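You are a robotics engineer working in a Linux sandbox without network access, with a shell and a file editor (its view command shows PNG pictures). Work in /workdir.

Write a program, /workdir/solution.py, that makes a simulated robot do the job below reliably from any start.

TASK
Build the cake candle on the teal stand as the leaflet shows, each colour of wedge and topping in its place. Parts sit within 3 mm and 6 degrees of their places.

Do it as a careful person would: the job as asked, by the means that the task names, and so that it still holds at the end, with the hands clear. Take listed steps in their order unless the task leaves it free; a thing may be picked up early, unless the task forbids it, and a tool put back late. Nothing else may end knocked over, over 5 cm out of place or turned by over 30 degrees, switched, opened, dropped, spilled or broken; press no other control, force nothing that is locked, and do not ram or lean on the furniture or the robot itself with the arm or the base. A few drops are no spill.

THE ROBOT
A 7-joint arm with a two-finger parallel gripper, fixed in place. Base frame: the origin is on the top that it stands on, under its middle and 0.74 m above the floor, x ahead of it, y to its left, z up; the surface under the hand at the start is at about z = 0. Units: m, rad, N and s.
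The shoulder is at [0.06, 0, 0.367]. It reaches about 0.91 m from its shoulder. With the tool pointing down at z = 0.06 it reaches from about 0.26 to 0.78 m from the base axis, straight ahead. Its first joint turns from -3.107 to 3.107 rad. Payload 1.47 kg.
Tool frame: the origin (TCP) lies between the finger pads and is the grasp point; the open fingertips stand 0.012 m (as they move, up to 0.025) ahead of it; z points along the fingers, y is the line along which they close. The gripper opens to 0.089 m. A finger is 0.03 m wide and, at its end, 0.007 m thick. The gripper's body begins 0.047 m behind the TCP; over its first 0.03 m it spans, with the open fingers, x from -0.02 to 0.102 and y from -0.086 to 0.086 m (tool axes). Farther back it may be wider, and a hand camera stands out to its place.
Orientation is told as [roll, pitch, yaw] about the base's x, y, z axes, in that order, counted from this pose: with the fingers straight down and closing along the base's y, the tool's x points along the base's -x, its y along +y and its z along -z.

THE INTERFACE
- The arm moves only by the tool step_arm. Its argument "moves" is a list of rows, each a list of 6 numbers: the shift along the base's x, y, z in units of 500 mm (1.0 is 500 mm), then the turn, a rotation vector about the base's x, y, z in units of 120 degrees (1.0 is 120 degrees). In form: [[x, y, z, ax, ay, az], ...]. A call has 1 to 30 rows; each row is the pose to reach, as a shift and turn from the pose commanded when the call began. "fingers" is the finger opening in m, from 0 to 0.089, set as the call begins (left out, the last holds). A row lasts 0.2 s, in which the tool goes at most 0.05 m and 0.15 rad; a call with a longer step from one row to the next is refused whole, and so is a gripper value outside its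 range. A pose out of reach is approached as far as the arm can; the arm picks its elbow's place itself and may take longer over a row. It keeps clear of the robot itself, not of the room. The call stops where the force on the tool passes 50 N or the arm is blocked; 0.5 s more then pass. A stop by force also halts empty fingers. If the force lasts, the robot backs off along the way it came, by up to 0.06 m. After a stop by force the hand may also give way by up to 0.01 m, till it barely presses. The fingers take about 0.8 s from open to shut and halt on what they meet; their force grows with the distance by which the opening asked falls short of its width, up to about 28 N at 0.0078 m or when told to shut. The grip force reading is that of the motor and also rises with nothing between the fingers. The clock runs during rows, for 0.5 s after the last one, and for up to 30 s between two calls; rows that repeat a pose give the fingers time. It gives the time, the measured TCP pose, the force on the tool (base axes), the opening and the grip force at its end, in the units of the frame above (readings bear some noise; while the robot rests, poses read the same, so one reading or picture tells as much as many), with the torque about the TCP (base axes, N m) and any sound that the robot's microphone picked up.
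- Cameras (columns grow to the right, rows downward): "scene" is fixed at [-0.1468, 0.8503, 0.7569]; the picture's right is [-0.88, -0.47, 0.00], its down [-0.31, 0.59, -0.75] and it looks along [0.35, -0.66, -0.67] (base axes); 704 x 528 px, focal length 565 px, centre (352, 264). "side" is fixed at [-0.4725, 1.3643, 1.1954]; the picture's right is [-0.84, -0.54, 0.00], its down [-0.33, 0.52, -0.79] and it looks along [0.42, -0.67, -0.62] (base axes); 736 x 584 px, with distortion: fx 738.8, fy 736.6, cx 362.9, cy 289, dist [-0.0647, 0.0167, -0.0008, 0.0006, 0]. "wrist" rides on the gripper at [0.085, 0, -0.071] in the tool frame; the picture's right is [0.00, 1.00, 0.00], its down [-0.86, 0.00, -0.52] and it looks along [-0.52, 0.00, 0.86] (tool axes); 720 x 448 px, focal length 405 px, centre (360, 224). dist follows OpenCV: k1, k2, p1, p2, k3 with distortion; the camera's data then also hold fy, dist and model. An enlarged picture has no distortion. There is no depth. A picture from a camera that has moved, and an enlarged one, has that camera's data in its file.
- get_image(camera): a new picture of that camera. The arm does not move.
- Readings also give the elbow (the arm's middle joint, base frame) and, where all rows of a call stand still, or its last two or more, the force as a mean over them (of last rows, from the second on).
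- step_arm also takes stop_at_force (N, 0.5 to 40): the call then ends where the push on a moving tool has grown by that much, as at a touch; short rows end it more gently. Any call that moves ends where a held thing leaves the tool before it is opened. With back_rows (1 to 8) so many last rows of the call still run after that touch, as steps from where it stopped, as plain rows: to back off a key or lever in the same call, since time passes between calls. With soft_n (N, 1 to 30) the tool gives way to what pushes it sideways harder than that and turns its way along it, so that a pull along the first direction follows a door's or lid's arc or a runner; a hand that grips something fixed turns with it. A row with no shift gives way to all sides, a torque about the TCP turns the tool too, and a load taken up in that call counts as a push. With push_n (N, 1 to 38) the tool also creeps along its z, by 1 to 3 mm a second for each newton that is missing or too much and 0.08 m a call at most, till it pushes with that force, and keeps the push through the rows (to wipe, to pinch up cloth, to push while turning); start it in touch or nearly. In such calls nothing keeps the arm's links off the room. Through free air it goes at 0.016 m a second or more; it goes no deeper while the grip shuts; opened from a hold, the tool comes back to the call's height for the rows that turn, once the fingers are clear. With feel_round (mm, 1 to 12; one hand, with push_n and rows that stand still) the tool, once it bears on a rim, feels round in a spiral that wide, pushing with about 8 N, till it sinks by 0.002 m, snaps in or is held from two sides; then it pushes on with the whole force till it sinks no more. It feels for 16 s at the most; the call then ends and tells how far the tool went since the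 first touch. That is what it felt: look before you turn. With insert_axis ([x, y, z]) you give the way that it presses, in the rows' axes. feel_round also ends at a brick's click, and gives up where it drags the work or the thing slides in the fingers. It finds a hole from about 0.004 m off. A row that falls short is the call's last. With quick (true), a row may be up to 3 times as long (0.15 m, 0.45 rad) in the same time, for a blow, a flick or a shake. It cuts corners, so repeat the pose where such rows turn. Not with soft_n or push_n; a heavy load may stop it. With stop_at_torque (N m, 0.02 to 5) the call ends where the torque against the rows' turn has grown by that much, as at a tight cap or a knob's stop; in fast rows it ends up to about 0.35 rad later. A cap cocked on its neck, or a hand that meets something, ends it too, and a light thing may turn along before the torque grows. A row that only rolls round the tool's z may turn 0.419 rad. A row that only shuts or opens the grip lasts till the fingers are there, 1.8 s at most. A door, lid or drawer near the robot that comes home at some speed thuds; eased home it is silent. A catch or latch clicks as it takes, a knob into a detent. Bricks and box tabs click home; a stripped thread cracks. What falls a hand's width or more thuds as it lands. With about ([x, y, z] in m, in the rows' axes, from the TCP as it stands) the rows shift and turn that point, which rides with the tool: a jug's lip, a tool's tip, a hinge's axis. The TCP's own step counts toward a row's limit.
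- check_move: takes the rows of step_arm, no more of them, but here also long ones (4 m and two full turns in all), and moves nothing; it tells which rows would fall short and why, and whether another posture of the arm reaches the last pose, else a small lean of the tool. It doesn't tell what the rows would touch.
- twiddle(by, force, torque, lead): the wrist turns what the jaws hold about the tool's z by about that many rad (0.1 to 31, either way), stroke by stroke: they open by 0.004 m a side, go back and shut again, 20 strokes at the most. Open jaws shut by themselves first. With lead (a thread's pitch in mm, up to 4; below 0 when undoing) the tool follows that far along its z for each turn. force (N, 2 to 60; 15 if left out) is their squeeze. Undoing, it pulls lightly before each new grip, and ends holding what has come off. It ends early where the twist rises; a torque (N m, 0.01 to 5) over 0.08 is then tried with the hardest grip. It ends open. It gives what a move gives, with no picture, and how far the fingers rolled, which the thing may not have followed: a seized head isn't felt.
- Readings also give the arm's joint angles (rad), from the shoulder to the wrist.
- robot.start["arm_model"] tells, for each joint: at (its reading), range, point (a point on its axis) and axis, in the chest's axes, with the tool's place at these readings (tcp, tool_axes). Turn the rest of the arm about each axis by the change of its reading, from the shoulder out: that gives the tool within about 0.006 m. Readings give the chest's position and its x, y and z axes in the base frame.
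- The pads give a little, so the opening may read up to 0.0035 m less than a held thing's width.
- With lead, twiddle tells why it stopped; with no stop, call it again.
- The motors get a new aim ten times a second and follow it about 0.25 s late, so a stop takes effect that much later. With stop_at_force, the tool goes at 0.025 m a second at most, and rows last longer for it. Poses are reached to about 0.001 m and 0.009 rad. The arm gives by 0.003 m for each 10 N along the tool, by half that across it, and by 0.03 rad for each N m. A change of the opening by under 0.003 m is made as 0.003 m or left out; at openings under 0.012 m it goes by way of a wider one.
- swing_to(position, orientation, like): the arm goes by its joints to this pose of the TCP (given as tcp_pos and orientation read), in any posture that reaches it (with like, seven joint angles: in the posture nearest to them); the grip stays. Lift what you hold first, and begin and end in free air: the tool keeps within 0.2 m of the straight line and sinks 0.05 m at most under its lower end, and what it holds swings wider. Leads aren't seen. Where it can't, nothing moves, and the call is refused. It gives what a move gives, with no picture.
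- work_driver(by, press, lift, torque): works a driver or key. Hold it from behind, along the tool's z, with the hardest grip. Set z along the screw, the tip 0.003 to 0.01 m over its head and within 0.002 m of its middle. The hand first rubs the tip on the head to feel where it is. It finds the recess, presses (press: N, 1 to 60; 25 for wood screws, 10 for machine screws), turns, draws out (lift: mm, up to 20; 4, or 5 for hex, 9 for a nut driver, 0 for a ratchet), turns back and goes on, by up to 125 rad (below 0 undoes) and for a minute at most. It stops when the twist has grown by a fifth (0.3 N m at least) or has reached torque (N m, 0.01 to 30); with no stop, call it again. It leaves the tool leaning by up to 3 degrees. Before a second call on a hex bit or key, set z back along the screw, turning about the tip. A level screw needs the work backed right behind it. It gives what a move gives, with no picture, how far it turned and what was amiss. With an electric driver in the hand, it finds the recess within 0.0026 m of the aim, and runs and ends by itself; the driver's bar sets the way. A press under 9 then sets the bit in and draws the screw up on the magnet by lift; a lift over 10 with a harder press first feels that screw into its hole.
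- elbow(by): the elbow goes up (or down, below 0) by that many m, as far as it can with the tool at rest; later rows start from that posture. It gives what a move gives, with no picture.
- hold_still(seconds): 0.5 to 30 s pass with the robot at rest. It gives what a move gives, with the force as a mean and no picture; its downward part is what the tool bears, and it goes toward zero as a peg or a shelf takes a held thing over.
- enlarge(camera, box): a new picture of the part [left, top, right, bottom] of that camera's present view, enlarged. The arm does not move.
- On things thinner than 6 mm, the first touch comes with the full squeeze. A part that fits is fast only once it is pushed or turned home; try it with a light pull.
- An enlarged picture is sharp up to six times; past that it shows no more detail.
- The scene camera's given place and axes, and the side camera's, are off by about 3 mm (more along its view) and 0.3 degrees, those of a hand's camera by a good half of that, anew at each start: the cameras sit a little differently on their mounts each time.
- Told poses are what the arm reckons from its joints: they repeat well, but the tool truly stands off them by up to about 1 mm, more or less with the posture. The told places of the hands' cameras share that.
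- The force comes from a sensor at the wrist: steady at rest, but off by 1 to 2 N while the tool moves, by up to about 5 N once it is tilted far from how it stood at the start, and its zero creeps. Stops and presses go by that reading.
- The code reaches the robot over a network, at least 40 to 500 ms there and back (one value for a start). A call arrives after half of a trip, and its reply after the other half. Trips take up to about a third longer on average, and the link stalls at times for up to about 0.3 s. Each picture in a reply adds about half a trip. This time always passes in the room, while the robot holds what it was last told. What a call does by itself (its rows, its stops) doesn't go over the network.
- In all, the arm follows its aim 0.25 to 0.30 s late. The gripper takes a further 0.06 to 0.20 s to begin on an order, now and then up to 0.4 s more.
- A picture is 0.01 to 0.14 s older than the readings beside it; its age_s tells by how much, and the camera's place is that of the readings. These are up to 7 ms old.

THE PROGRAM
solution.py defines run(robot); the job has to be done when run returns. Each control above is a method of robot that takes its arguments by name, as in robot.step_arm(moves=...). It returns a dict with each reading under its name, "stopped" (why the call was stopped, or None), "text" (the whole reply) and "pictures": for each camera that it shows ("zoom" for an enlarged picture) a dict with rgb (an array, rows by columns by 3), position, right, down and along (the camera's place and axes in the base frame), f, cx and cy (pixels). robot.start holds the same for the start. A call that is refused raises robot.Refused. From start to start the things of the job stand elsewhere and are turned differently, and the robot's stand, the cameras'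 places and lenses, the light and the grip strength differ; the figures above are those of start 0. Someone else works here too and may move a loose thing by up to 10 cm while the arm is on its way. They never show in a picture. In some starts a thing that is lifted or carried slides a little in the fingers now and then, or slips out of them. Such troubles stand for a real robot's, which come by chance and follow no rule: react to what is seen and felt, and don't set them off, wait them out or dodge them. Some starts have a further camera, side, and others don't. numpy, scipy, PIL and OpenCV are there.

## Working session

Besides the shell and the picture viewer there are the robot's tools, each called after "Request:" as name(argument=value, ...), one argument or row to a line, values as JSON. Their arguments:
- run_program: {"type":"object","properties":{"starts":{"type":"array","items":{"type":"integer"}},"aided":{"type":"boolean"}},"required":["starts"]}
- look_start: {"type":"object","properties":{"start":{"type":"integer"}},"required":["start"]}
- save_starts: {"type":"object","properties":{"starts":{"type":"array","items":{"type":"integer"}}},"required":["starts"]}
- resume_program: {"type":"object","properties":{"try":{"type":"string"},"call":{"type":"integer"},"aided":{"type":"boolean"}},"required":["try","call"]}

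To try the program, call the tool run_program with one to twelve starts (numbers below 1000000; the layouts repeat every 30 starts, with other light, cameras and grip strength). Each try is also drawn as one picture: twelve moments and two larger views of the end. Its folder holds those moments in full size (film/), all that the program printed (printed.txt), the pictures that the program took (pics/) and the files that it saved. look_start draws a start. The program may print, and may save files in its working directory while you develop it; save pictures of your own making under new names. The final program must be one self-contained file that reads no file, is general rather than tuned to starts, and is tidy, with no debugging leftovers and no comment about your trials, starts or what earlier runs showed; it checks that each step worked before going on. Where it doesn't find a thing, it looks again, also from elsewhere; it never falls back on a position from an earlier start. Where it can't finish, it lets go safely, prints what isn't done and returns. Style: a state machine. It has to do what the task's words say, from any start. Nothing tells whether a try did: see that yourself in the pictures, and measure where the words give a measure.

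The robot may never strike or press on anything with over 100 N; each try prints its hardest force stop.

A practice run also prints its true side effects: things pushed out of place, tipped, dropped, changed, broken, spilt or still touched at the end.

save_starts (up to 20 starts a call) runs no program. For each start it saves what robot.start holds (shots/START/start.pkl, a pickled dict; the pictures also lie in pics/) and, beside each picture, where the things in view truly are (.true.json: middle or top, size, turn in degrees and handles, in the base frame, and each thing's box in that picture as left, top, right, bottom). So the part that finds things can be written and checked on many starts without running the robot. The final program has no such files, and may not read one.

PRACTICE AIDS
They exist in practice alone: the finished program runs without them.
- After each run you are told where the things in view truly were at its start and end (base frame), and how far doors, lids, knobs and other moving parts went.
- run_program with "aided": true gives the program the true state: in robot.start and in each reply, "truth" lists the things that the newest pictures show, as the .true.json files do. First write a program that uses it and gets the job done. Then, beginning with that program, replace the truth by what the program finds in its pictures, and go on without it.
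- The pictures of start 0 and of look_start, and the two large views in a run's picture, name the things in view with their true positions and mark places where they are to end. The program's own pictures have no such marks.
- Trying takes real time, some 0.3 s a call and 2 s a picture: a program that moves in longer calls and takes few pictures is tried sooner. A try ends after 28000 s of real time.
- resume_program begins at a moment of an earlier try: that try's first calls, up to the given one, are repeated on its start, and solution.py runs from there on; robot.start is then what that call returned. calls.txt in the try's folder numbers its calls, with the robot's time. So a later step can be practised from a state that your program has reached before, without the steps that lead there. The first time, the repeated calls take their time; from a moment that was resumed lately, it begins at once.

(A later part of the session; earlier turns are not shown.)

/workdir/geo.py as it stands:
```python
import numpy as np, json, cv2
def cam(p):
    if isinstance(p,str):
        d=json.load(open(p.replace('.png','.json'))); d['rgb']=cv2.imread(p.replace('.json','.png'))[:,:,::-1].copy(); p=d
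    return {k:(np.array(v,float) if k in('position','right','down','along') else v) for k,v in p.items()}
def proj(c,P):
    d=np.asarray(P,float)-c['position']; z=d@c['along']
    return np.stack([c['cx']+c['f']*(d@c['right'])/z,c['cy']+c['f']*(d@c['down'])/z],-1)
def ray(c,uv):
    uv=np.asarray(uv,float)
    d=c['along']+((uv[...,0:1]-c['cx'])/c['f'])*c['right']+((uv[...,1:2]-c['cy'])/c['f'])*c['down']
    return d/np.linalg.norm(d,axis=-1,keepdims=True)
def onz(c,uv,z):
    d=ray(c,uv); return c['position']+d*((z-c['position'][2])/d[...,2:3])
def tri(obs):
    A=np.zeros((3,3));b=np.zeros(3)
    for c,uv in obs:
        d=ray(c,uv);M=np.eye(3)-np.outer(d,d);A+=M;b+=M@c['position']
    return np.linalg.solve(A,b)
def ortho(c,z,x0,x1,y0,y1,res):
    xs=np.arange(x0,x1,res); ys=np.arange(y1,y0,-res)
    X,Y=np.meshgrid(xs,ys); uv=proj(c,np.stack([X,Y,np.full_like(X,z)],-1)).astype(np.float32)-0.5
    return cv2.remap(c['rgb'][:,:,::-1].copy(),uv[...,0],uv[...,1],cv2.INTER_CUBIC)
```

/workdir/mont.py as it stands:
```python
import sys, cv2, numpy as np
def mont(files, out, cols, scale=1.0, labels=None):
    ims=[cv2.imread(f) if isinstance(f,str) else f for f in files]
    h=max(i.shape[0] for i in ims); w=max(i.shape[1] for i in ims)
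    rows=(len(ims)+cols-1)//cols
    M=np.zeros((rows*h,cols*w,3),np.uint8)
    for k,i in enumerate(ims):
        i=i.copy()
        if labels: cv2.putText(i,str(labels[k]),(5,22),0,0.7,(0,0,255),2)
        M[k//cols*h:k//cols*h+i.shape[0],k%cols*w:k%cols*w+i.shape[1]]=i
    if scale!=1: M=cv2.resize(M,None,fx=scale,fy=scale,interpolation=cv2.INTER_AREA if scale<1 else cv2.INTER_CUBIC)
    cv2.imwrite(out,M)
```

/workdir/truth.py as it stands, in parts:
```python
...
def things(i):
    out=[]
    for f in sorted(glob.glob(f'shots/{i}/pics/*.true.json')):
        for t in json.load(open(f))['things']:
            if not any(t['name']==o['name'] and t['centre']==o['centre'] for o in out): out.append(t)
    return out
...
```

```bash
cd /workdir && cat src/m5_plan.py; cat dev.py plantest.py layouts.py data.py truth.py
```

```text
# ---------------------------------------------------------------- keeping clear

BASE_AXIS = np.array([0.06, 0, 0])
ROOMY = 12 * MM
TIGHTEST = 0.3 * MM
RAISED_POSTURE = np.array([0, -0.25, 0, 2.05, 0, 1.35, 0])

# Balls that fill one finger, from the middle of its tip's inner edge, and the hand's body,
# from the TCP: places in millimetres and a radius.  The body's have a margin built in.
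FINGER_BALLS = (
    (np.vstack([grid(span(12, 4), [3.7], [-4.3, -8]),
                grid([-12, 12], [3.7], np.arange(-12, -37, -4))]), 3.7),
    (grid([-3, 3], [7.3], np.arange(-15, -40, -6)), 6.5))
BODY_BALLS = (
    (np.vstack([grid([4], [-30, -10, 10, 30], [-69]), [(92, 0, -82), (62, 0, -100)],
                grid([-36], [-12, 12], [-96])]), 25),
    (grid([0], [-17, 17], [-100, -125, -150]), 41),
    (grid([0], [0], [-175, -205, -235]), 55))


def hand_balls(openings):
    """Groups of balls that fill the hand at each opening, in the tool's frame."""
    openings = np.asarray(openings, float)[:, None, None]
    pad = openings / 2 * EY + fingertip(openings) * EZ
    knuckle = (42 * MM + 0.36 * openings) * EY - (38 * MM + 0.08 * openings) * EZ
    heel = pad + 9 * MM * EY - 42 * MM * EZ
    links = np.concatenate([heel, (2 * heel + knuckle) / 3, (heel + 2 * knuckle) / 3, knuckle,
                            knuckle - 16 * MM * EZ, knuckle - 32 * MM * EZ], 1)
    one_side = [(pad + places * MM, radius * MM) for places, radius in FINGER_BALLS]
    groups = [(np.concatenate([places, places * (1, -1, 1)], 1), radius)
              for places, radius in one_side + [(links, 13 * MM)]]
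    return groups + [(places * MM, radius * MM) for places, radius in BODY_BALLS]


class Obstacles:
    """How much room the hand, the arm and a carried part have among the things."""

    def __init__(self, kinematics, things, foreign, leaflet):
        self.kinematics, self.things, self.leaflet = kinematics, things, leaflet
        self.tree = KDTree(np.vstack([place(t.frame, t.kind.cloud) for t in things] + [foreign]))

    def gaps(self, centres, radius):
        gaps = self.tree.query(centres, distance_upper_bound=radius + 2 * ROOMY)[0]
        if self.leaflet:
            behind = (centres - self.leaflet.frame[:3, 3]) @ self.leaflet.frame[:3, 1]
            gaps = np.minimum(gaps, np.minimum(centres[..., 2], WALL_BEHIND_LEAFLET - behind))
        else:
            outward = norm((centres - BASE_AXIS)[..., :2])
            gaps = np.minimum(gaps, np.minimum(centres[..., 2] - 0.28, 0.56 - outward))
        return gaps.min(-1) - radius

    def hand_room(self, tools, openings):
        return np.min([self.gaps(tools[:, None, :3, 3] + places @ np.swapaxes(
            tools[:, :3, :3], 1, 2), radius) for places, radius in hand_balls(
                np.broadcast_to(openings, len(tools)))], 0)

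    def arm_room(self, joints):
        points = self.kinematics.forward(joints)[1]
        shares = np.linspace(0, 1, 7)[:, None]
        forearm = points[:, None, 3] * (1 - shares) + points[:, None, 5] * shares
        return self.gaps(np.concatenate([forearm, points[:, None, 6]], 1), 70 * MM)

    def visit(self, tools, ways, openings):
        """Room for going straight from the end of each way to its pose, at the narrow and
        the wide opening there; and the postures at the ways' ends."""
        room = self.hand_room(tools, openings[0])
        joints = np.zeros((len(tools), 7))
        for share in (0, 0.1, 0.25, 0.45, 0.7, 1):
            fit = np.flatnonzero(room > TIGHTEST)
            if not len(fit):
                break
            poses = shifted(tools[fit], share * ways[fit])
            room[fit] = np.minimum(room[fit], self.hand_room(poses, openings[1][fit]))
            if share in (0, 1):
                joints[fit], good = self.kinematics.solve(poses, joints[fit] if share else None)
                room[fit] = np.where(good, np.minimum(room[fit], self.arm_room(joints[fit])), -1)
        return room, joints

    def swing_is_clear(self, start, end, opening, load):
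        """Whether the arm can go by its joints between two postures."""
        steps = int(np.abs(end - start).max() / 0.03) + 5
        joints = np.linspace(start, end, steps)
        tools = self.kinematics.forward(joints)[0]
        room = np.minimum(self.hand_room(tools, opening), self.arm_room(joints))
        if load is not None:
            room = np.minimum(room, self.gaps(place(tools, load), 0))
        places = tools[:, :3, 3]
        needed = np.minimum(room[0] + 0.1 * norm(places - places[0]),
                            room[-1] + 0.1 * norm(places - places[-1])) - 3 * MM
        sinks = places[:, 2].min() < min(places[0, 2], places[-1, 2]) - 0.04
        return not sinks and np.all(room >= np.minimum(needed, ROOMY))

    def route(self, start, end, opening, load):
        """Postures by which the arm gets to a posture, rising no more than it must."""
        def raised(joints, share):
            return joints + share * (RAISED_POSTURE - joints) * (0, 1, 1, 1, 1, 1, 0)

        shares = (0, 0.12, 0.3, 0.6, 1)
        for first, last in sorted(itertools.product(shares, shares), key=sum):
            stops = [start, raised(start, first), raised(end, last), end]
            legs = [(a, b) for a, b in itertools.pairwise(stops) if np.any(a != b)]
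            if all(self.swing_is_clear(a, b, opening, load) for a, b in legs):
                return [stop for a, b in legs for stop in np.linspace(
                    a, b, int(np.max(np.abs(b - a) / (1.1, 1, 1, 1, 1.6, 1.6, 7))) + 2)[1:]]
        return None


def crowding(room):
    """The cost of working with so little room."""
    return np.where(room > TIGHTEST, (np.maximum(6 * MM - room, 0) / (3 * MM)) ** 2, np.inf)


def effort(joints, present):
    """The cost of a posture: far to go, or near the ends of the wrist's range."""
    return (0.1 * norm(joints - present) + 0.3 * np.maximum(np.abs(joints[:, 4]) - 1.2, 0)
            + 2 * np.maximum(np.abs(joints[:, 6]) - 2.6, 0))


# ---------------------------------------------------------------- planning a transfer

PICK_HOVER = 65 * MM
RELEASE_GAP = 9 * MM
TOPPING_WAISTS = {"strawberry": (18, 22.9), "blueberry": (17.8, 20), "cream swirl": (15.5, 23.4)}


@dataclass
class Goal:
    """Where a part may be set down, from how high above, and at what cost."""
    frame: np.ndarray
    hover: float
    cost: float = 0.0


@dataclass
class Transfer:
    """How to take a part: the tool's frame in the part's, and the way out from there."""
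    grasp: np.ndarray
    width: float
    opening: float
    way: np.ndarray
    joints: np.ndarray
    goal: Goal
    cost: float


def pinches(part):
    """Where two flat pads can hold a part: middle and axis in its frame, width and cost."""
    kind, up = part.kind, part.frame[2, :3]
    level = [unit(np.cross(up, np.cross(heading(a), up))) for a in circle(24)]
    if kind.family == "wedge":
        found = [((0.25, 0, 30), EX, 48, 0)]
        for side in (1, -1):
            found.append(((2.2, -8 * side, 28), heading(119.5 * side * DEG), 57.4, 1))
        if not part.upright:
            found = [((0.25, 0, 20), EX, 48, 0), ((5, 0, 20), EZ, 40, 0)]
    elif kind.family == "flower":
        found = [((0, 0, 7), heading(a + 30 * DEG), 32.3, 0) for a in circle(6)[:3]]
    else:
        height, width = TOPPING_WAISTS.get(kind.name, (56 if part.upright else 40, 42))
        axes = level[:12] if part.upright else [unit(np.cross(up, EZ))]
        if kind.name == "blueberry" and not part.upright:
            axes = [turn(a * up) @ axes[0] for a in span(75 * DEG, 15 * DEG)]
        found = [((0, 0, height), axis, width, 2 * abs(axis[2])) for axis in axes]
    return [(np.array(middle) * MM, way * axis, width * MM, cost)
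            for middle, axis, width, cost in found if abs(axis @ up) < 0.5 for way in (1, -1)]


def grasps(part):
    """Ways to hold a part: tool frames in the part's frame, widths and costs."""
    depths = {"wedge": ((10, 0), (3, 1)), "candle": ((10, 0),), "flower": ((5.5, 0),),
              "topping": ((8, 0), (6.5, 0.3), (5, 0.8))}[part.kind.family]
    leans = np.array([0, 10, 20, 32, 45, 60]) * DEG
    options = [(way * lean, across * MM, depth * MM,
                cost + (lean / (30 * DEG)) ** 2 + 0.6 * (across / 6) ** 2)
               for lean in leans for way in ((1, -1) if lean else (1,))
               for across in (0, -5, 5, -9, 9) for depth, cost in depths]
    lean, across, depth, costs = np.array(options).T
    found = []
    for middle, axis, width, cost in pinches(part):
        down = unit(np.cross(axis, np.cross(axis, part.frame[2, :3])))
        frames = np.tile(np.eye(4), (len(options), 1, 1))
        frames[:, :3, :3] = np.c_[np.cross(axis, down), axis, down] @ turn(lean[:, None] * EY)
        frames[:, :3, 3] = (middle - across[:, None] * frames[:, :3, 0]
                            - (fingertip(width) - depth)[:, None] * frames[:, :3, 2])
        corners = place(np.linalg.inv(frames), part.kind.corners)
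        on_pad = (np.abs(corners[..., 0]) < 16 * MM) & (corners[..., 2] < fingertip(width))
        fits = ~np.any(on_pad & (np.abs(corners[..., 1]) > width / 2 + MM)
                       | (corners[..., 2] < -42 * MM), 1)
        found.append((frames[fits], np.full(fits.sum(), width), costs[fits] + cost))
    return [np.concatenate(column) for column in zip(*found)] if found else [np.zeros(0)] * 3


def distinct(rows):
    """The first of each group of like rows, and each row's group."""
    _, firsts, groups = np.unique(np.round(rows, 4) + 0.0, axis=0, return_index=True,
                                  return_inverse=True)
    return firsts, groups.ravel()


def pick_costs(obstacles, part, tools, widths, present):
    """For tool poses on a part: the cost, opening, way out and posture of the best visit."""
    best = (np.full(len(tools), np.inf), np.zeros(len(tools)), np.zeros((len(tools), 3)),
            np.zeros((len(tools), 7)))
    corners = place(part.frame, part.kind.corners)
    overhangs = [t for t in obstacles.things if t.kind.family in ("stand", "robot")]
    for slanted, gap, extra in ((0, 16, 0), (0, 7, 1), (1, 16, 0.5), (1, 7, 1.5)):
        rows = np.flatnonzero(best[0] > extra + 0.5)
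        if slanted and corners[:, 2].min() > 3 * MM or not len(rows):
            continue
        ways = PICK_HOVER * (-tools[rows, :3, 2] if slanted else np.tile(EZ, (len(rows), 1)))
        openings = widths[rows] + gap * MM
        room, joints = obstacles.visit(tools[rows], ways, (widths[rows], openings))
        costs = extra + crowding(room) + effort(joints, present)
        firsts, groups = distinct(ways)
        caught = np.array([any(t.holds(corners + share * way).any() for t in overhangs
                               for share in (0.12, 0.2, 0.3, 0.45, 0.7, 1))
                           for way in ways[firsts]])
        better = (costs < best[0][rows]) & ~caught[groups]
        for column, values in zip(best, (costs, openings, ways, joints)):
            column[rows[better]] = values[better]
    return best


def set_down_costs(obstacles, tools, hovers, widths):
    """For tool poses at goals: the cost of the visit, and the posture above it."""
    firsts, groups = distinct(np.c_[tools[:, :3].reshape(-1, 12), hovers, widths])
    room, joints = obstacles.visit(tools[firsts], hovers[firsts, None] * EZ,
                                   (widths[firsts], widths[firsts] + RELEASE_GAP))
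    lean = np.arccos(np.clip(-tools[:, 2, 2], -1, 1))
    return (crowding(room) + effort(joints, joints))[groups] + (lean / (45 * DEG)) ** 2, \
        joints[groups]


def plan_transfer(obstacles, part, goals, present):
    """The cheapest way to take a part and set it down at one of the goals, or None."""
    frames, widths, costs = grasps(part)
    goal_frames = np.array([goal.frame for goal in goals])
    goal_costs, hovers = np.array([(goal.cost, goal.hover) for goal in goals]).T
    best = None
    for low, high in itertools.pairwise((-1, 1, 2.5, 5, np.inf)):
        rows = np.flatnonzero((costs > low) & (costs <= high))
        if best and best.cost < low + 1 or not len(rows):
            continue
        leans = np.arccos(np.clip(-frames[rows, :3, 2] @ goal_frames[:, 2, :3].T, -1, 1))
        rows, leans = rows[leans.min(1) < 85 * DEG], leans[leans.min(1) < 85 * DEG]
        if not len(rows):
            continue
        picks, openings, ways, joints = pick_costs(obstacles, part, part.frame @ frames[rows],
                                                   widths[rows], present)
        floor = (picks + costs[rows])[:, None] + goal_costs + (leans / (45 * DEG)) ** 2
        floor[leans > 85 * DEG] = np.inf
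        order = np.argsort(floor, None)[:np.isfinite(floor).sum()]
        for chunk in chunks(min(len(order), 12000), 600):
            pick, goal = np.unravel_index(order[chunk], floor.shape)
            if best and floor[pick[0], goal[0]] > best.cost - 0.3:
                break
            totals = picks[pick] + costs[rows[pick]] + goal_costs[goal] + set_down_costs(
                obstacles, goal_frames[goal] @ frames[rows[pick]], hovers[goal],
                widths[rows[pick]])[0]
            k = totals.argmin()
            if totals[k] < (best.cost if best else np.inf):
                best = Transfer(frames[rows[pick[k]]], widths[rows[pick[k]]], openings[pick[k]],
                                ways[pick[k]], joints[pick[k]], goals[goal[k]], totals[k])
    return best


def camera_tools(targets, directions, distance, rolls=12):
    """Tool poses that show each target above the fingers, from each direction."""
    tools = []
    for target, direction in itertools.product(targets, directions):
        across = unit(np.cross(direction, EX + 0.01 * EY))
        camera = pose(target + distance * direction,
                      np.c_[across, np.cross(across, direction), -direction])
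        tools += [camera @ pose(rotation=turn(roll * EZ) @ turn(-7 * DEG * EX))
                  for roll in circle(rolls)]
    return np.array(tools) @ np.linalg.inv(CAMERA)


def leaning(lean, bearings):
    """Directions that lean so far from straight up."""
    return [np.cos(lean) * EZ + np.sin(lean) * heading(b) for b in bearings]
from data import *
from lib import *
import lib, time
PAL=np.array([(150,190,220),(0,110,255),(255,255,255),(0,0,0),(30,50,110),(200,140,255),(0,230,230),(0,0,255),(255,0,0),(200,0,160),(180,180,60),(0,255,0)],np.uint8)
import cv2
def views_of(D,tags=None,mount=np.eye(4)): return [View(d['pic'],mount,d['tool'],d['opening']) for d in D if d['tag']!='scene' and (tags is None or d['tag'] in tags)]
def draw(view,things,crop=None,z=1,half=60,lab=False):
    im=(PAL[view.labels] if lab else view.rgb[:,:,::-1]).copy(); o=np.zeros(2)
    if crop is not None:
        o=np.round(view.project(crop))-half
        im=cv2.warpAffine(im,np.array([[1,0,-o[0]],[0,1,-o[1]]],float),(2*half,2*half))
    im=cv2.resize(im,None,fx=z,fy=z,interpolation=cv2.INTER_CUBIC) if z!=1 else im
    for t in things:
        for pcs in [t.kind.painted]+[[h] for h in t.kind.holes]:
            for u in view.outline(t.frame,pcs,70 if pcs is t.kind.painted else 12)[1]:
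                u=(u-o+.5)*z-.5
                if abs(u).max()<5000: cv2.circle(im,tuple(np.round(u).astype(int).tolist()),1 if z>1 else 0,(0,255,0),-1)
    return im
def true_things(i):
    L=layout(i); out=[]
    for n,p,yaw,tilt,h in L['parts']:
        out.append(Thing(KINDS[n],flat_pose(p[0],p[1],0,yaw) if tilt<5 else KINDS[n].resting(p,turn(yaw*EZ)@turn(tilt*DEG*EY))))
    return out,Thing(STAND,L['stand']),Thing(RACK,L['rack'])
FLAT=freedom([.005*EX,.005*EY],[.1*EZ])
from dev import *
def world(i):
    P,S,R=true_things(i); L=layout(i).get('leaflet'); L=(L if L is not None else S.frame@pose((.02,.305,0)))@pose((0,-.0965,0))
    return P,S,R,Thing(LEAFLET,L)
def desc(t,part):
    if t is None: return None
    T=part.frame@t.grasp; G=t.goal.frame@t.grasp
    return 'c%.1f pick%d place%d op%d way%d'%(t.cost,180-tilt_of(T)/DEG,180-tilt_of(G)/DEG,(t.opening-t.width)*1e3,np.arccos(t.way[2]/norm(t.way))/DEG)
if __name__=='__main__':
  for i in map(int,sys.argv[1:]):
    P,S,R,L=world(i); K=Kinematics(start(i)); q=np.array(start(i)['joint angles']); RB=Thing(ROBOT,np.eye(4)); left=list(P); out=[]; W=[]
    def go(name,goals):
        p=[p for p in left if p.kind.name==name][0]; left.remove(p); t0=time.time()
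        O=Obstacles(K,[t for t in P+[S,R,L,RB] if t is not p],np.zeros((0,3)),L); t=plan_transfer(O,p,goals,RAISED_POSTURE); d=desc(t,p)
        if t is None or t.cost>1.5 or time.time()-t0>1: out.append('%s r%.2f t%d: %s %.1fs'%(name,norm((p.middle-BASE_AXIS)[:2]),tilt_of(p.frame)/DEG,d,time.time()-t0))
        p.frame=goals[0].frame; return p
    for k in range(6): W.append(go(('pink','brown','yellow')[k%3]+' wedge',[Goal(S.frame@flat_pose(0,0,.03,(k*60-90)*DEG)@pose((.0468,0,0)),.06)]))
    spin=lambda f,h:[Goal(f@flat_pose(0,0,0,a),h) for a in circle(24)]
    go('candle',spin(S.frame@pose((0,0,.03)),.06))
    for k in range(6): go(('strawberry','cream swirl','blueberry')[k%3],spin(W[k].frame@pose(WEDGE_HOLE-.0065*EZ),.045))
    go('flower',spin(S.frame@pose((0,0,.1)),.05)[::4])
    print(i,'; '.join(out))
from truth import *
import sys
sys.path.insert(0,'src')
from m1_shapes import *
NAME={'pink wax cake wedge':'pink wedge','brown wax cake wedge':'brown wedge','yellow wax cake wedge':'yellow wedge','wax strawberry':'strawberry','wax blueberry':'blueberry','wax cream swirl':'cream swirl','cream centre candle':'candle','purple wax flower':'flower'}
def layout(i):
    T=things(i%30); out={'parts':[]}
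    for t in T:
        if t['name'] in NAME: out['parts'].append((NAME[t['name']],np.array(t['centre']),t['yaw']*DEG,t['tilt'],t['size'][2]))
        elif 'stand' in t['name']: out['stand']=flat_pose(*t['centre'][:2],0,t['yaw']*DEG)
        elif 'rack' in t['name']: out['rack']=flat_pose(*t['centre'][:2],0,t['yaw']*DEG)
        elif 'leaflet' in t['name']: out['leaflet']=flat_pose(*t['centre'][:2],0,t['yaw']*DEG)
    off=pose((0.2,0.14,0))
    if 'stand' not in out and 'rack' in out: out['stand']=out['rack']@np.linalg.inv(off)
    if 'rack' not in out: out['rack']=out['stand']@off
    return out
import pickle,glob
from layouts import *
from mont import mont
def sets():
    for f in sorted(glob.glob('runs/00[78]*/data.pkl')):
        i,D=pickle.load(open(f,'rb')); yield i,D
import json,glob,pickle,numpy as np
def things(i):
    out=[]
    for f in sorted(glob.glob(f'shots/{i}/pics/*.true.json')):
        for t in json.load(open(f))['things']:
            if not any(t['name']==o['name'] and t['centre']==o['centre'] for o in out): out.append(t)
    return out
def start(i): return pickle.load(open(f'shots/{i}/start.pkl','rb'))
```

View /workdir/start0/pics/000_scene.png

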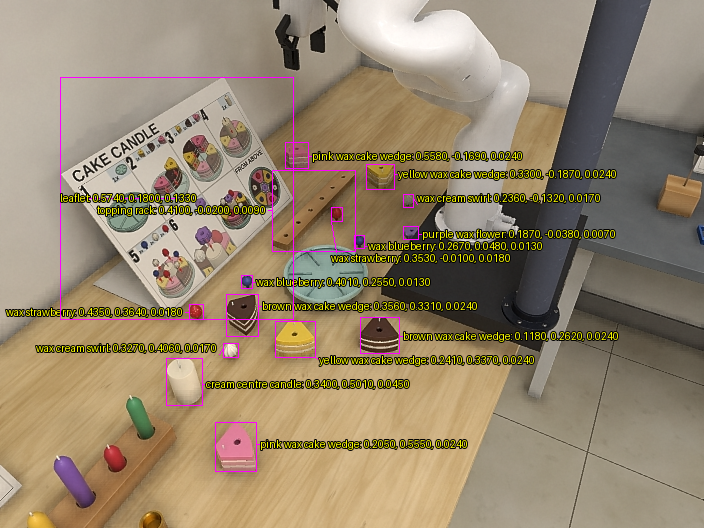

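```bash
cd /workdir && ls tmp | head -80; ls runs; cat leaf.py | head -30; cat exp3.py; cat base0.py | head -60
```

```text
a.png
a.py
b.png
b.py
col.pkl
lay.png
mounts.pkl
sc0.png
sc12.png
sc6.png
wr.png
003_start0
004_start0
005_start1
006_start1
007_start31
008_start35
008_start37
008_start40
008_start44
008_start46
008_start48
008_start49
008_start54
from geo import *; from truth import *; from mont import mont
ims=[]
for i in (0,2,5,6,8,11,14,20,23,25,27,29):
    L=[t for t in things(i) if t['name']=='leaflet'][0]
    c=cam(start(i)['pictures']['scene']); a=np.radians(L['yaw'])
    ex=np.array([np.cos(a),np.sin(a),0]); ey=np.array([-np.sin(a),np.cos(a),0]); o=np.array(L['centre'])*[1,1,0]-ey*0.0965
    t=np.radians(62); up=ey*np.cos(t)+np.array([0,0,np.sin(t)])
    U,V=np.meshgrid(np.arange(-.23,.23,.001),np.arange(.32,-.02,-.001))
    uv=proj(c,o+U[...,None]*ex+V[...,None]*up).astype(np.float32)-.5
    im=cv2.remap(c['rgb'][:,:,::-1].copy(),uv[...,0],uv[...,1],cv2.INTER_CUBIC)
    cv2.rectangle(im,(20,20),(440,320),(0,255,0),1); ims.append(im)
mont(ims,'tmp/a.png',4,0.8)
import pickle, time
def run(robot):
    print=lambda *a:None
    arm=Arm(robot); K=Kinematics(robot.start)
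    tcp=np.array(robot.start['tcp_pos'])
    L=min(LAY,key=lambda l:norm(l['tcp']-tcp)+sum(min(norm(np.array(t['centre'])-p[1]) for p in l['parts']) for t in robot.start['truth'] if 'wax' in t['name']))
    S=L['stand']; D=[]
    CAM=pose((.085,0,-.071),np.array([[0,1,0],[-.856,0,-.517],[-.517,0,.856]]).T)
    def shot(tag):
        r=robot.get_image(camera='wrist'); p=r['pictures']['wrist']
        D.append(dict(tag=tag,pic=p,tool=arm.tool.copy(),opening=arm.opening,truth=r['truth']))
    def goto(cands):
        cands=np.array(cands); q,ok=K.solve(cands)
        if not ok.any(): print('no ik'); return False
        cost=np.where(ok,np.abs(q-arm.joints).max(1),99); i=cost.argmin()
        q0=arm.joints.copy(); t0=robot.hold_still(seconds=0.5)['clock'] if len(D)<4 else None
        r=arm.swing(cands[i],q[i])
        print('swing',r,arm.stopped,'dq %.2f'%np.abs(q[i]-q0).max(),'qerr',np.round(arm.joints-q[i],2),'q',np.round(q[i],2),'err',np.round((arm.tool-cands[i])[:3,3]*1000,1),np.round(turn_vector(arm.tool[:3,:3]@cands[i][:3,:3].T)*1000), (robot.hold_still(seconds=0.5)['clock']-t0) if t0 is not None else '')
        return r
    arm.slide(shifted(arm.aim,(0,0,0.38-arm.aim[2,3])))
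    down=np.diag([1.,-1,-1])
    for u,v in((0,0),(.3,.05),(.3,-.2),(-.3,-.15),(-.3,.1),(0,-.2)):
        c=place(S,(u,v,0.5))
        if norm(c[:2]-[.06,0])<0.28: c[:2]=[.06,0]+unit(c[:2]-[.06,0])*0.28
        cands=[pose(c,turn(a*EZ)@down)@np.linalg.inv(CAM) for a in np.arange(12)*30*DEG]
        cands=[T for T in cands if place(np.linalg.inv(S),place(T,(0,0,-.25)))[1]<0.2]
        if goto(cands): shot('survey')
        if (u,v)==(0,0):
            for w in(0.048,0.02): arm.fingers(w); shot('cal')
            arm.fingers(0.089)
            D.append(dict(tag='scene',pic=robot.get_image(camera='scene')['pictures']['scene'],joints=arm.joints))
    Si=np.linalg.inv(S)
    for k,a in enumerate((0.3,2.4,4.5)):
        R=turn((a+yaw_of(S))*EZ)@TOOL_DOWN
        if goto([pose(place(S,(0,0,0.17))+R@[.0,0,0],turn(d*EZ)@R) for d in(0,.3,-.3)]): shot('stand')
        if k==0:
            goal=shifted(arm.aim,(0.003,0.002,-0.03)); arm.slide(goal,0.05)
            for n in range(3):
                e=goal[:3,3]-arm.tool[:3,3]; r=turn_vector(goal[:3,:3]@arm.tool[:3,:3].T); print('corr',np.round(e*1000,1),np.round(r*1000))
                arm.slide(pose(arm.aim[:3,3]+e,turn(r)@arm.aim[:3,:3]),rests=1)
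    todo=[p for p in L['parts'] if place(Si,p[1])[1]<0.17 and 0.25<norm(p[1][:2]-[.06,0])<0.7]
    todo.sort(key=lambda p:bearing(p[1]-[.06,0,0]))
    rs=np.random.RandomState(len(todo))
    for p in todo:
        if p[3]<5 and p[0] not in('candle','cream swirl') and rs.rand()<0.5: continue
        z=0.14 if p[0]!='candle' else 0.16
        cands=[pose([p[1][0],p[1][1],z],turn(a*EZ)@TOOL_DOWN) for a in rs.rand(8)*6.28]
        cands=[T for T in cands if place(Si,place(T,(0.11,0,0)))[1]<0.22 and norm(place(T,(0.11,0,0))[:2]-[.06,0])>0.2]
        if cands and goto(cands): shot(p[0])
    pickle.dump((L['i'],D),open('data.pkl','wb'))
import numpy as np, cv2, pickle
from scipy.spatial.transform import Rotation as Rot
R0=np.diag([-1.,1,-1])
def rpy(o): return Rot.from_euler('xyz',o).as_matrix()@R0
def torpy(R): return Rot.from_matrix(R@R0).as_euler('xyz').tolist()
def rv(v): return Rot.from_rotvec(v).as_matrix()
def Rz(a): return rv([0,0,a])
class A:
    def __init__(s,robot):
        s.r=robot; s.log=[]; s.take(robot.start); s.p=s.mp.copy(); s.R=s.mR.copy()
    def take(s,r):
        s.last=r; s.mp=np.array(r['tcp_pos']); s.mR=rpy(r['orientation']); s.q=np.array(r['joint angles'])
        s.log.append({k:v for k,v in r.items() if k not in('pictures','truth')})
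    def go(s,p,R=None,v=0.04,w=0.14,hold=0,**kw):
        p=np.array(p,float); R=s.R if R is None else R
        while True:
            d=p-s.p; a=Rot.from_matrix(R@s.R.T).as_rotvec()
            n=max(1,int(np.ceil(max(np.linalg.norm(d)/v,np.linalg.norm(a)/w))))
            m=min(n,30-hold)
            rows=[list(d*k/n/0.5)+list(a*k/n/np.radians(120)) for k in range(1,m+1)]
            rows+=[rows[-1]]*hold
            r=s.r.step_arm(moves=[[float(x) for x in row] for row in rows],**kw); s.take(r)
            s.p=s.p+d*m/n; s.R=rv(a*m/n)@s.R
            e=np.linalg.norm(s.mp-s.p)
            if r['stopped'] or e>0.004:
                print('STOP',r['stopped'],round(e,4),r['text'][:0]); s.p=s.mp.copy(); s.R=s.mR.copy(); return r
            if m==n: return r
    def swing(s,p,R,like=None):
        kw={} if like is None else {'like':[float(x) for x in like]}
        r=s.r.swing_to(position=[float(x) for x in p],orientation=torpy(R),**kw); s.take(r); s.p=np.array(p,float); s.R=R; return r
    def rep(s,t=''):
        print(t,s.last['clock'],np.round(s.mp,4),'err',np.round((s.mp-s.p)*1000,1),np.round(Rot.from_matrix(s.mR@s.R.T).as_rotvec()*1000),s.q,s.last['elbow'],s.last['wrist_force'],s.last['opening'])
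def proj(c,P):
    d=np.asarray(P,float)-c['position']; z=d@c['along']
    return np.stack([c['cx']+c['f']*(d@c['right'])/z,c['cy']+c['f']*(d@c['down'])/z],-1)
def wcam(p,R):
    return dict(position=p+R@[.085,0,-.071],right=R@[0,1,0],down=R@[-.856,0,-.517],along=R@[-.517,0,.856],f=405.2,cx=360,cy=224)
def zoom(a,name,P,rad):
    c=wcam(a.mp,a.mR) if name=='wrist' else a.r.start['pictures'][name]
    u,v=proj(c,P); h=rad*c['f']/((np.array(P)-c['position'])@c['along'])
    W,H=(720,448) if name=='wrist' else c['rgb'].shape[1::-1]
    box=[max(0,u-h*W/H),max(0,v-h),min(W,u+h*W/H),min(H,v+h)]
    return a.r.enlarge(camera=name,box=[int(round(b)) for b in box])['pictures']['zoom']
```

```bash
cd /workdir && for d in runs/003_start0 runs/004_start0 runs/005_start1 runs/006_start1; do echo $d; ls $d $d/pics | tr '\n' ' '; echo; done
```

```text
runs/003_start0
runs/003_start0: calls.txt film film.png pics printed.txt solution.py  runs/003_start0/pics: 000_scene.json 000_scene.png 000_side.json 000_side.png 000_wrist.json 000_wrist.png 001_zoom.json 001_zoom.png 002_zoom.json 002_zoom.png 
runs/004_start0
runs/004_start0: calls.txt film film.png pics printed.txt solution.py  runs/004_start0/pics: 000_scene.json 000_scene.png 000_side.json 000_side.png 000_wrist.json 000_wrist.png 001_zoom.json 001_zoom.png 002_zoom.json 002_zoom.png 003_zoom.json 003_zoom.png 004_zoom.json 004_zoom.png 005_zoom.json 005_zoom.png 006_zoom.json 006_zoom.png 007_zoom.json 007_zoom.png 008_zoom.json 008_zoom.png 009_zoom.json 009_zoom.png 010_zoom.json 010_zoom.png 013_wrist.json 013_wrist.png 
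runs/005_start1
runs/005_start1: calls.txt film film.png log.pkl pics printed.txt solution.py  runs/005_start1/pics: 000_scene.json 000_scene.png 000_side.json 000_side.png 000_wrist.json 000_wrist.png 005_zoom.json 005_zoom.png 006_zoom.json 006_zoom.png 007_wrist.json 007_wrist.png 009_zoom.json 009_zoom.png 010_wrist.json 010_wrist.png 013_zoom.json 013_zoom.png 014_zoom.json 014_zoom.png 015_wrist.json 015_wrist.png 017_zoom.json 017_zoom.png 018_wrist.json 018_wrist.png 022_zoom.json 022_zoom.png 023_zoom.json 023_zoom.png 026_zoom.json 026_zoom.png 028_zoom.json 028_zoom.png 029_zoom.json 029_zoom.png 031_zoom.json 031_zoom.png 
runs/006_start1
runs/006_start1: calls.txt film film.png log.pkl pics printed.txt solution.py  runs/006_start1/pics: 000_scene.json 000_scene.png 000_side.json 000_side.png 000_wrist.json 000_wrist.png 002_zoom.json 002_zoom.png 003_zoom.json 003_zoom.png 006_zoom.json 006_zoom.png 008_zoom.json 008_zoom.png 010_zoom.json 010_zoom.png 013_zoom.json 013_zoom.png 018_wrist.json 018_wrist.png 022_wrist.json 022_wrist.png 025_zoom.json 025_zoom.png 037_wrist.json 037_wrist.png 042_wrist.json 042_wrist.png 044_zoom.json 044_zoom.png 056_wrist.json 056_wrist.png 061_wrist.json 061_wrist.png 063_zoom.json 063_zoom.png 075_wrist.json 075_wrist.png 080_wrist.json 080_wrist.png 082_zoom.json 082_zoom.png 093_wrist.json 093_wrist.png 098_wrist.json 098_wrist.png 101_zoom.json 101_zoom.png 
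```

```bash
cd /workdir && python3 -c "
import cv2,glob
from mont import mont
ims=[cv2.imread(f) for f in sorted(glob.glob('runs/004_start0/pics/00[1-9]_zoom.png'))]
print([i.shape for i in ims])
mont([cv2.resize(i,(500,375)) for i in ims],'tmp/a.png',3,1.0)
"
```

```text
[(528, 704, 3), (528, 704, 3), (528, 704, 3), (528, 704, 3), (528, 704, 3), (528, 704, 3), (528, 704, 3), (528, 704, 3), (528, 704, 3)]
```

View /workdir/tmp/a.png

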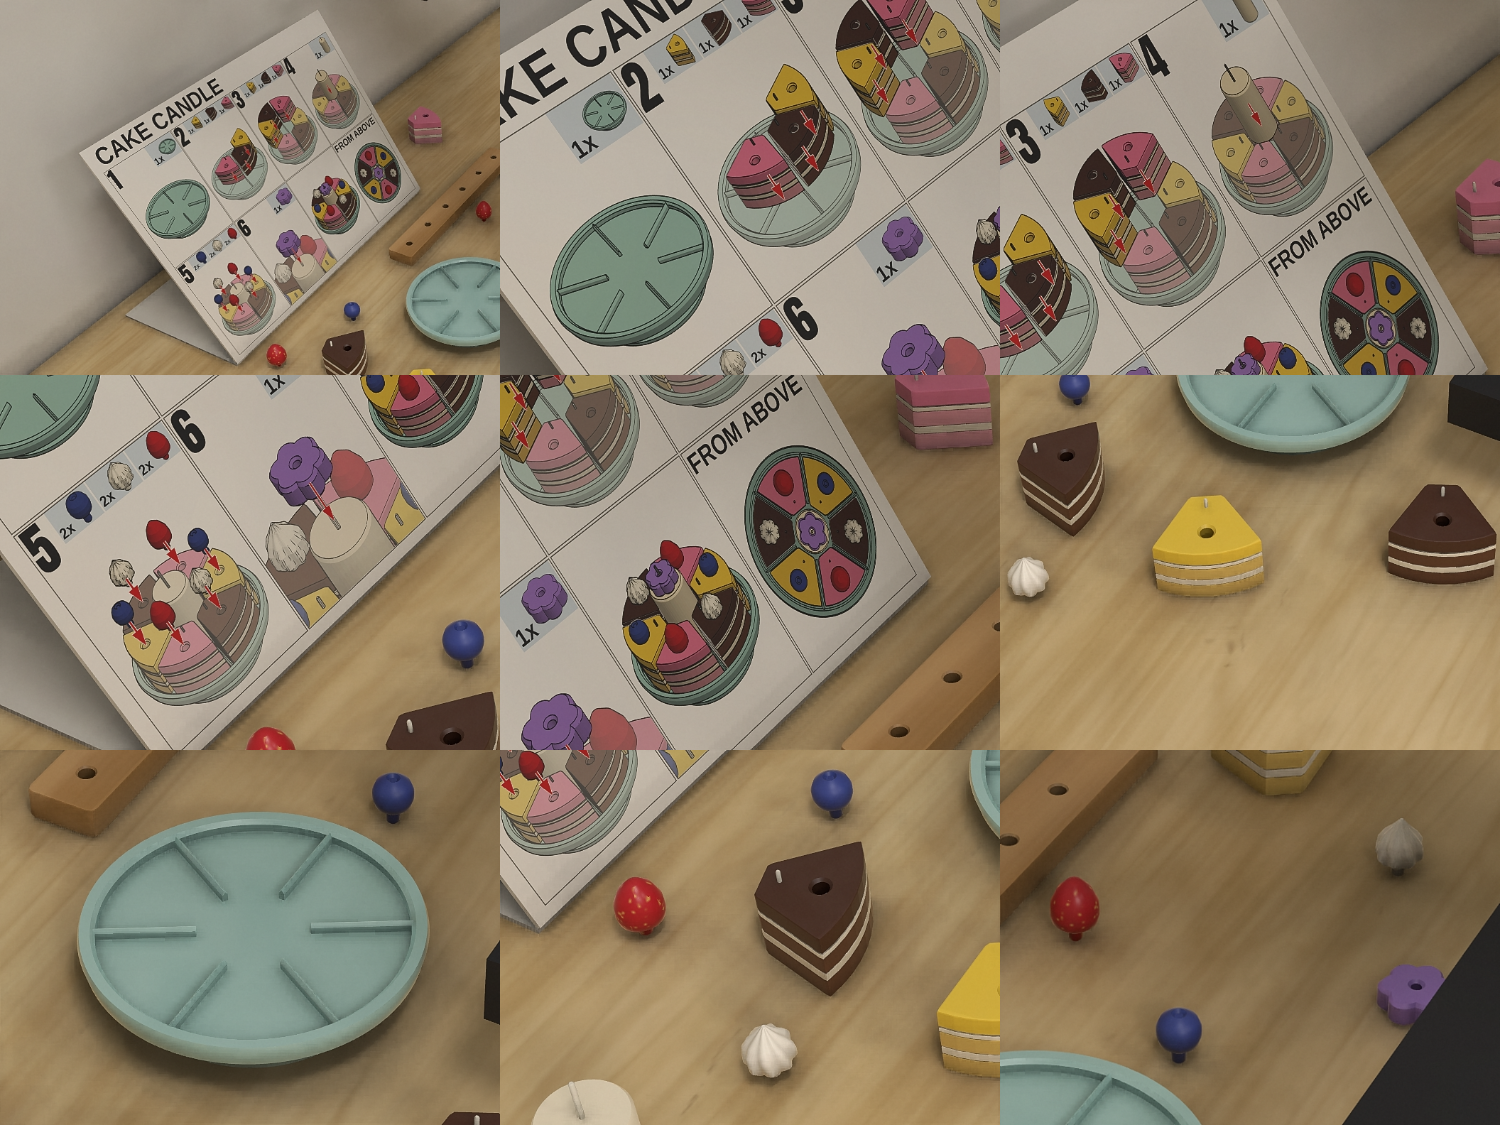

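```bash
cd /workdir && python3 -c "
import cv2,glob,json,numpy as np
from truth import *
f='runs/004_start0/pics/005_zoom'
im=cv2.imread(f+'.png'); c=json.load(open(f+'.json')); print(c)
L=[t for t in things(0) if t['name']=='leaflet'][0]
a=np.radians(L['yaw'])
ex=np.array([np.cos(a),np.sin(a),0]); ey=np.array([-np.sin(a),np.cos(a),0]); o=np.array(L['centre'])*[1,1,0]-ey*0.0965
t=np.radians(62); up=ey*np.cos(t)+np.array([0,0,np.sin(t)])
U,V=np.meshgrid(np.arange(-.01,.22,.00016),np.arange(.14,0.0,-.00016))
P=o+U[...,None]*ex+V[...,None]*up-np.array(c['position'])
z=P@c['along']; u=c['cx']+c['f']*(P@c['right'])/z; v=c['cy']+c['f']*(P@c['down'])/z
cv2.imwrite('tmp/a.png',cv2.remap(im,u.astype(np.float32),v.astype(np.float32),cv2.INTER_CUBIC))
"
```

```text
{'position': [-0.1468, 0.8503, 0.7569], 'right': [-0.8846, -0.4663, 0.0], 'down': [-0.3105, 0.589, -0.7461], 'along': [0.3479, -0.66, -0.6658], 'f': 3313.4, 'cx': 950.4, 'cy': 668.8, 'age_s': 0.079}
```

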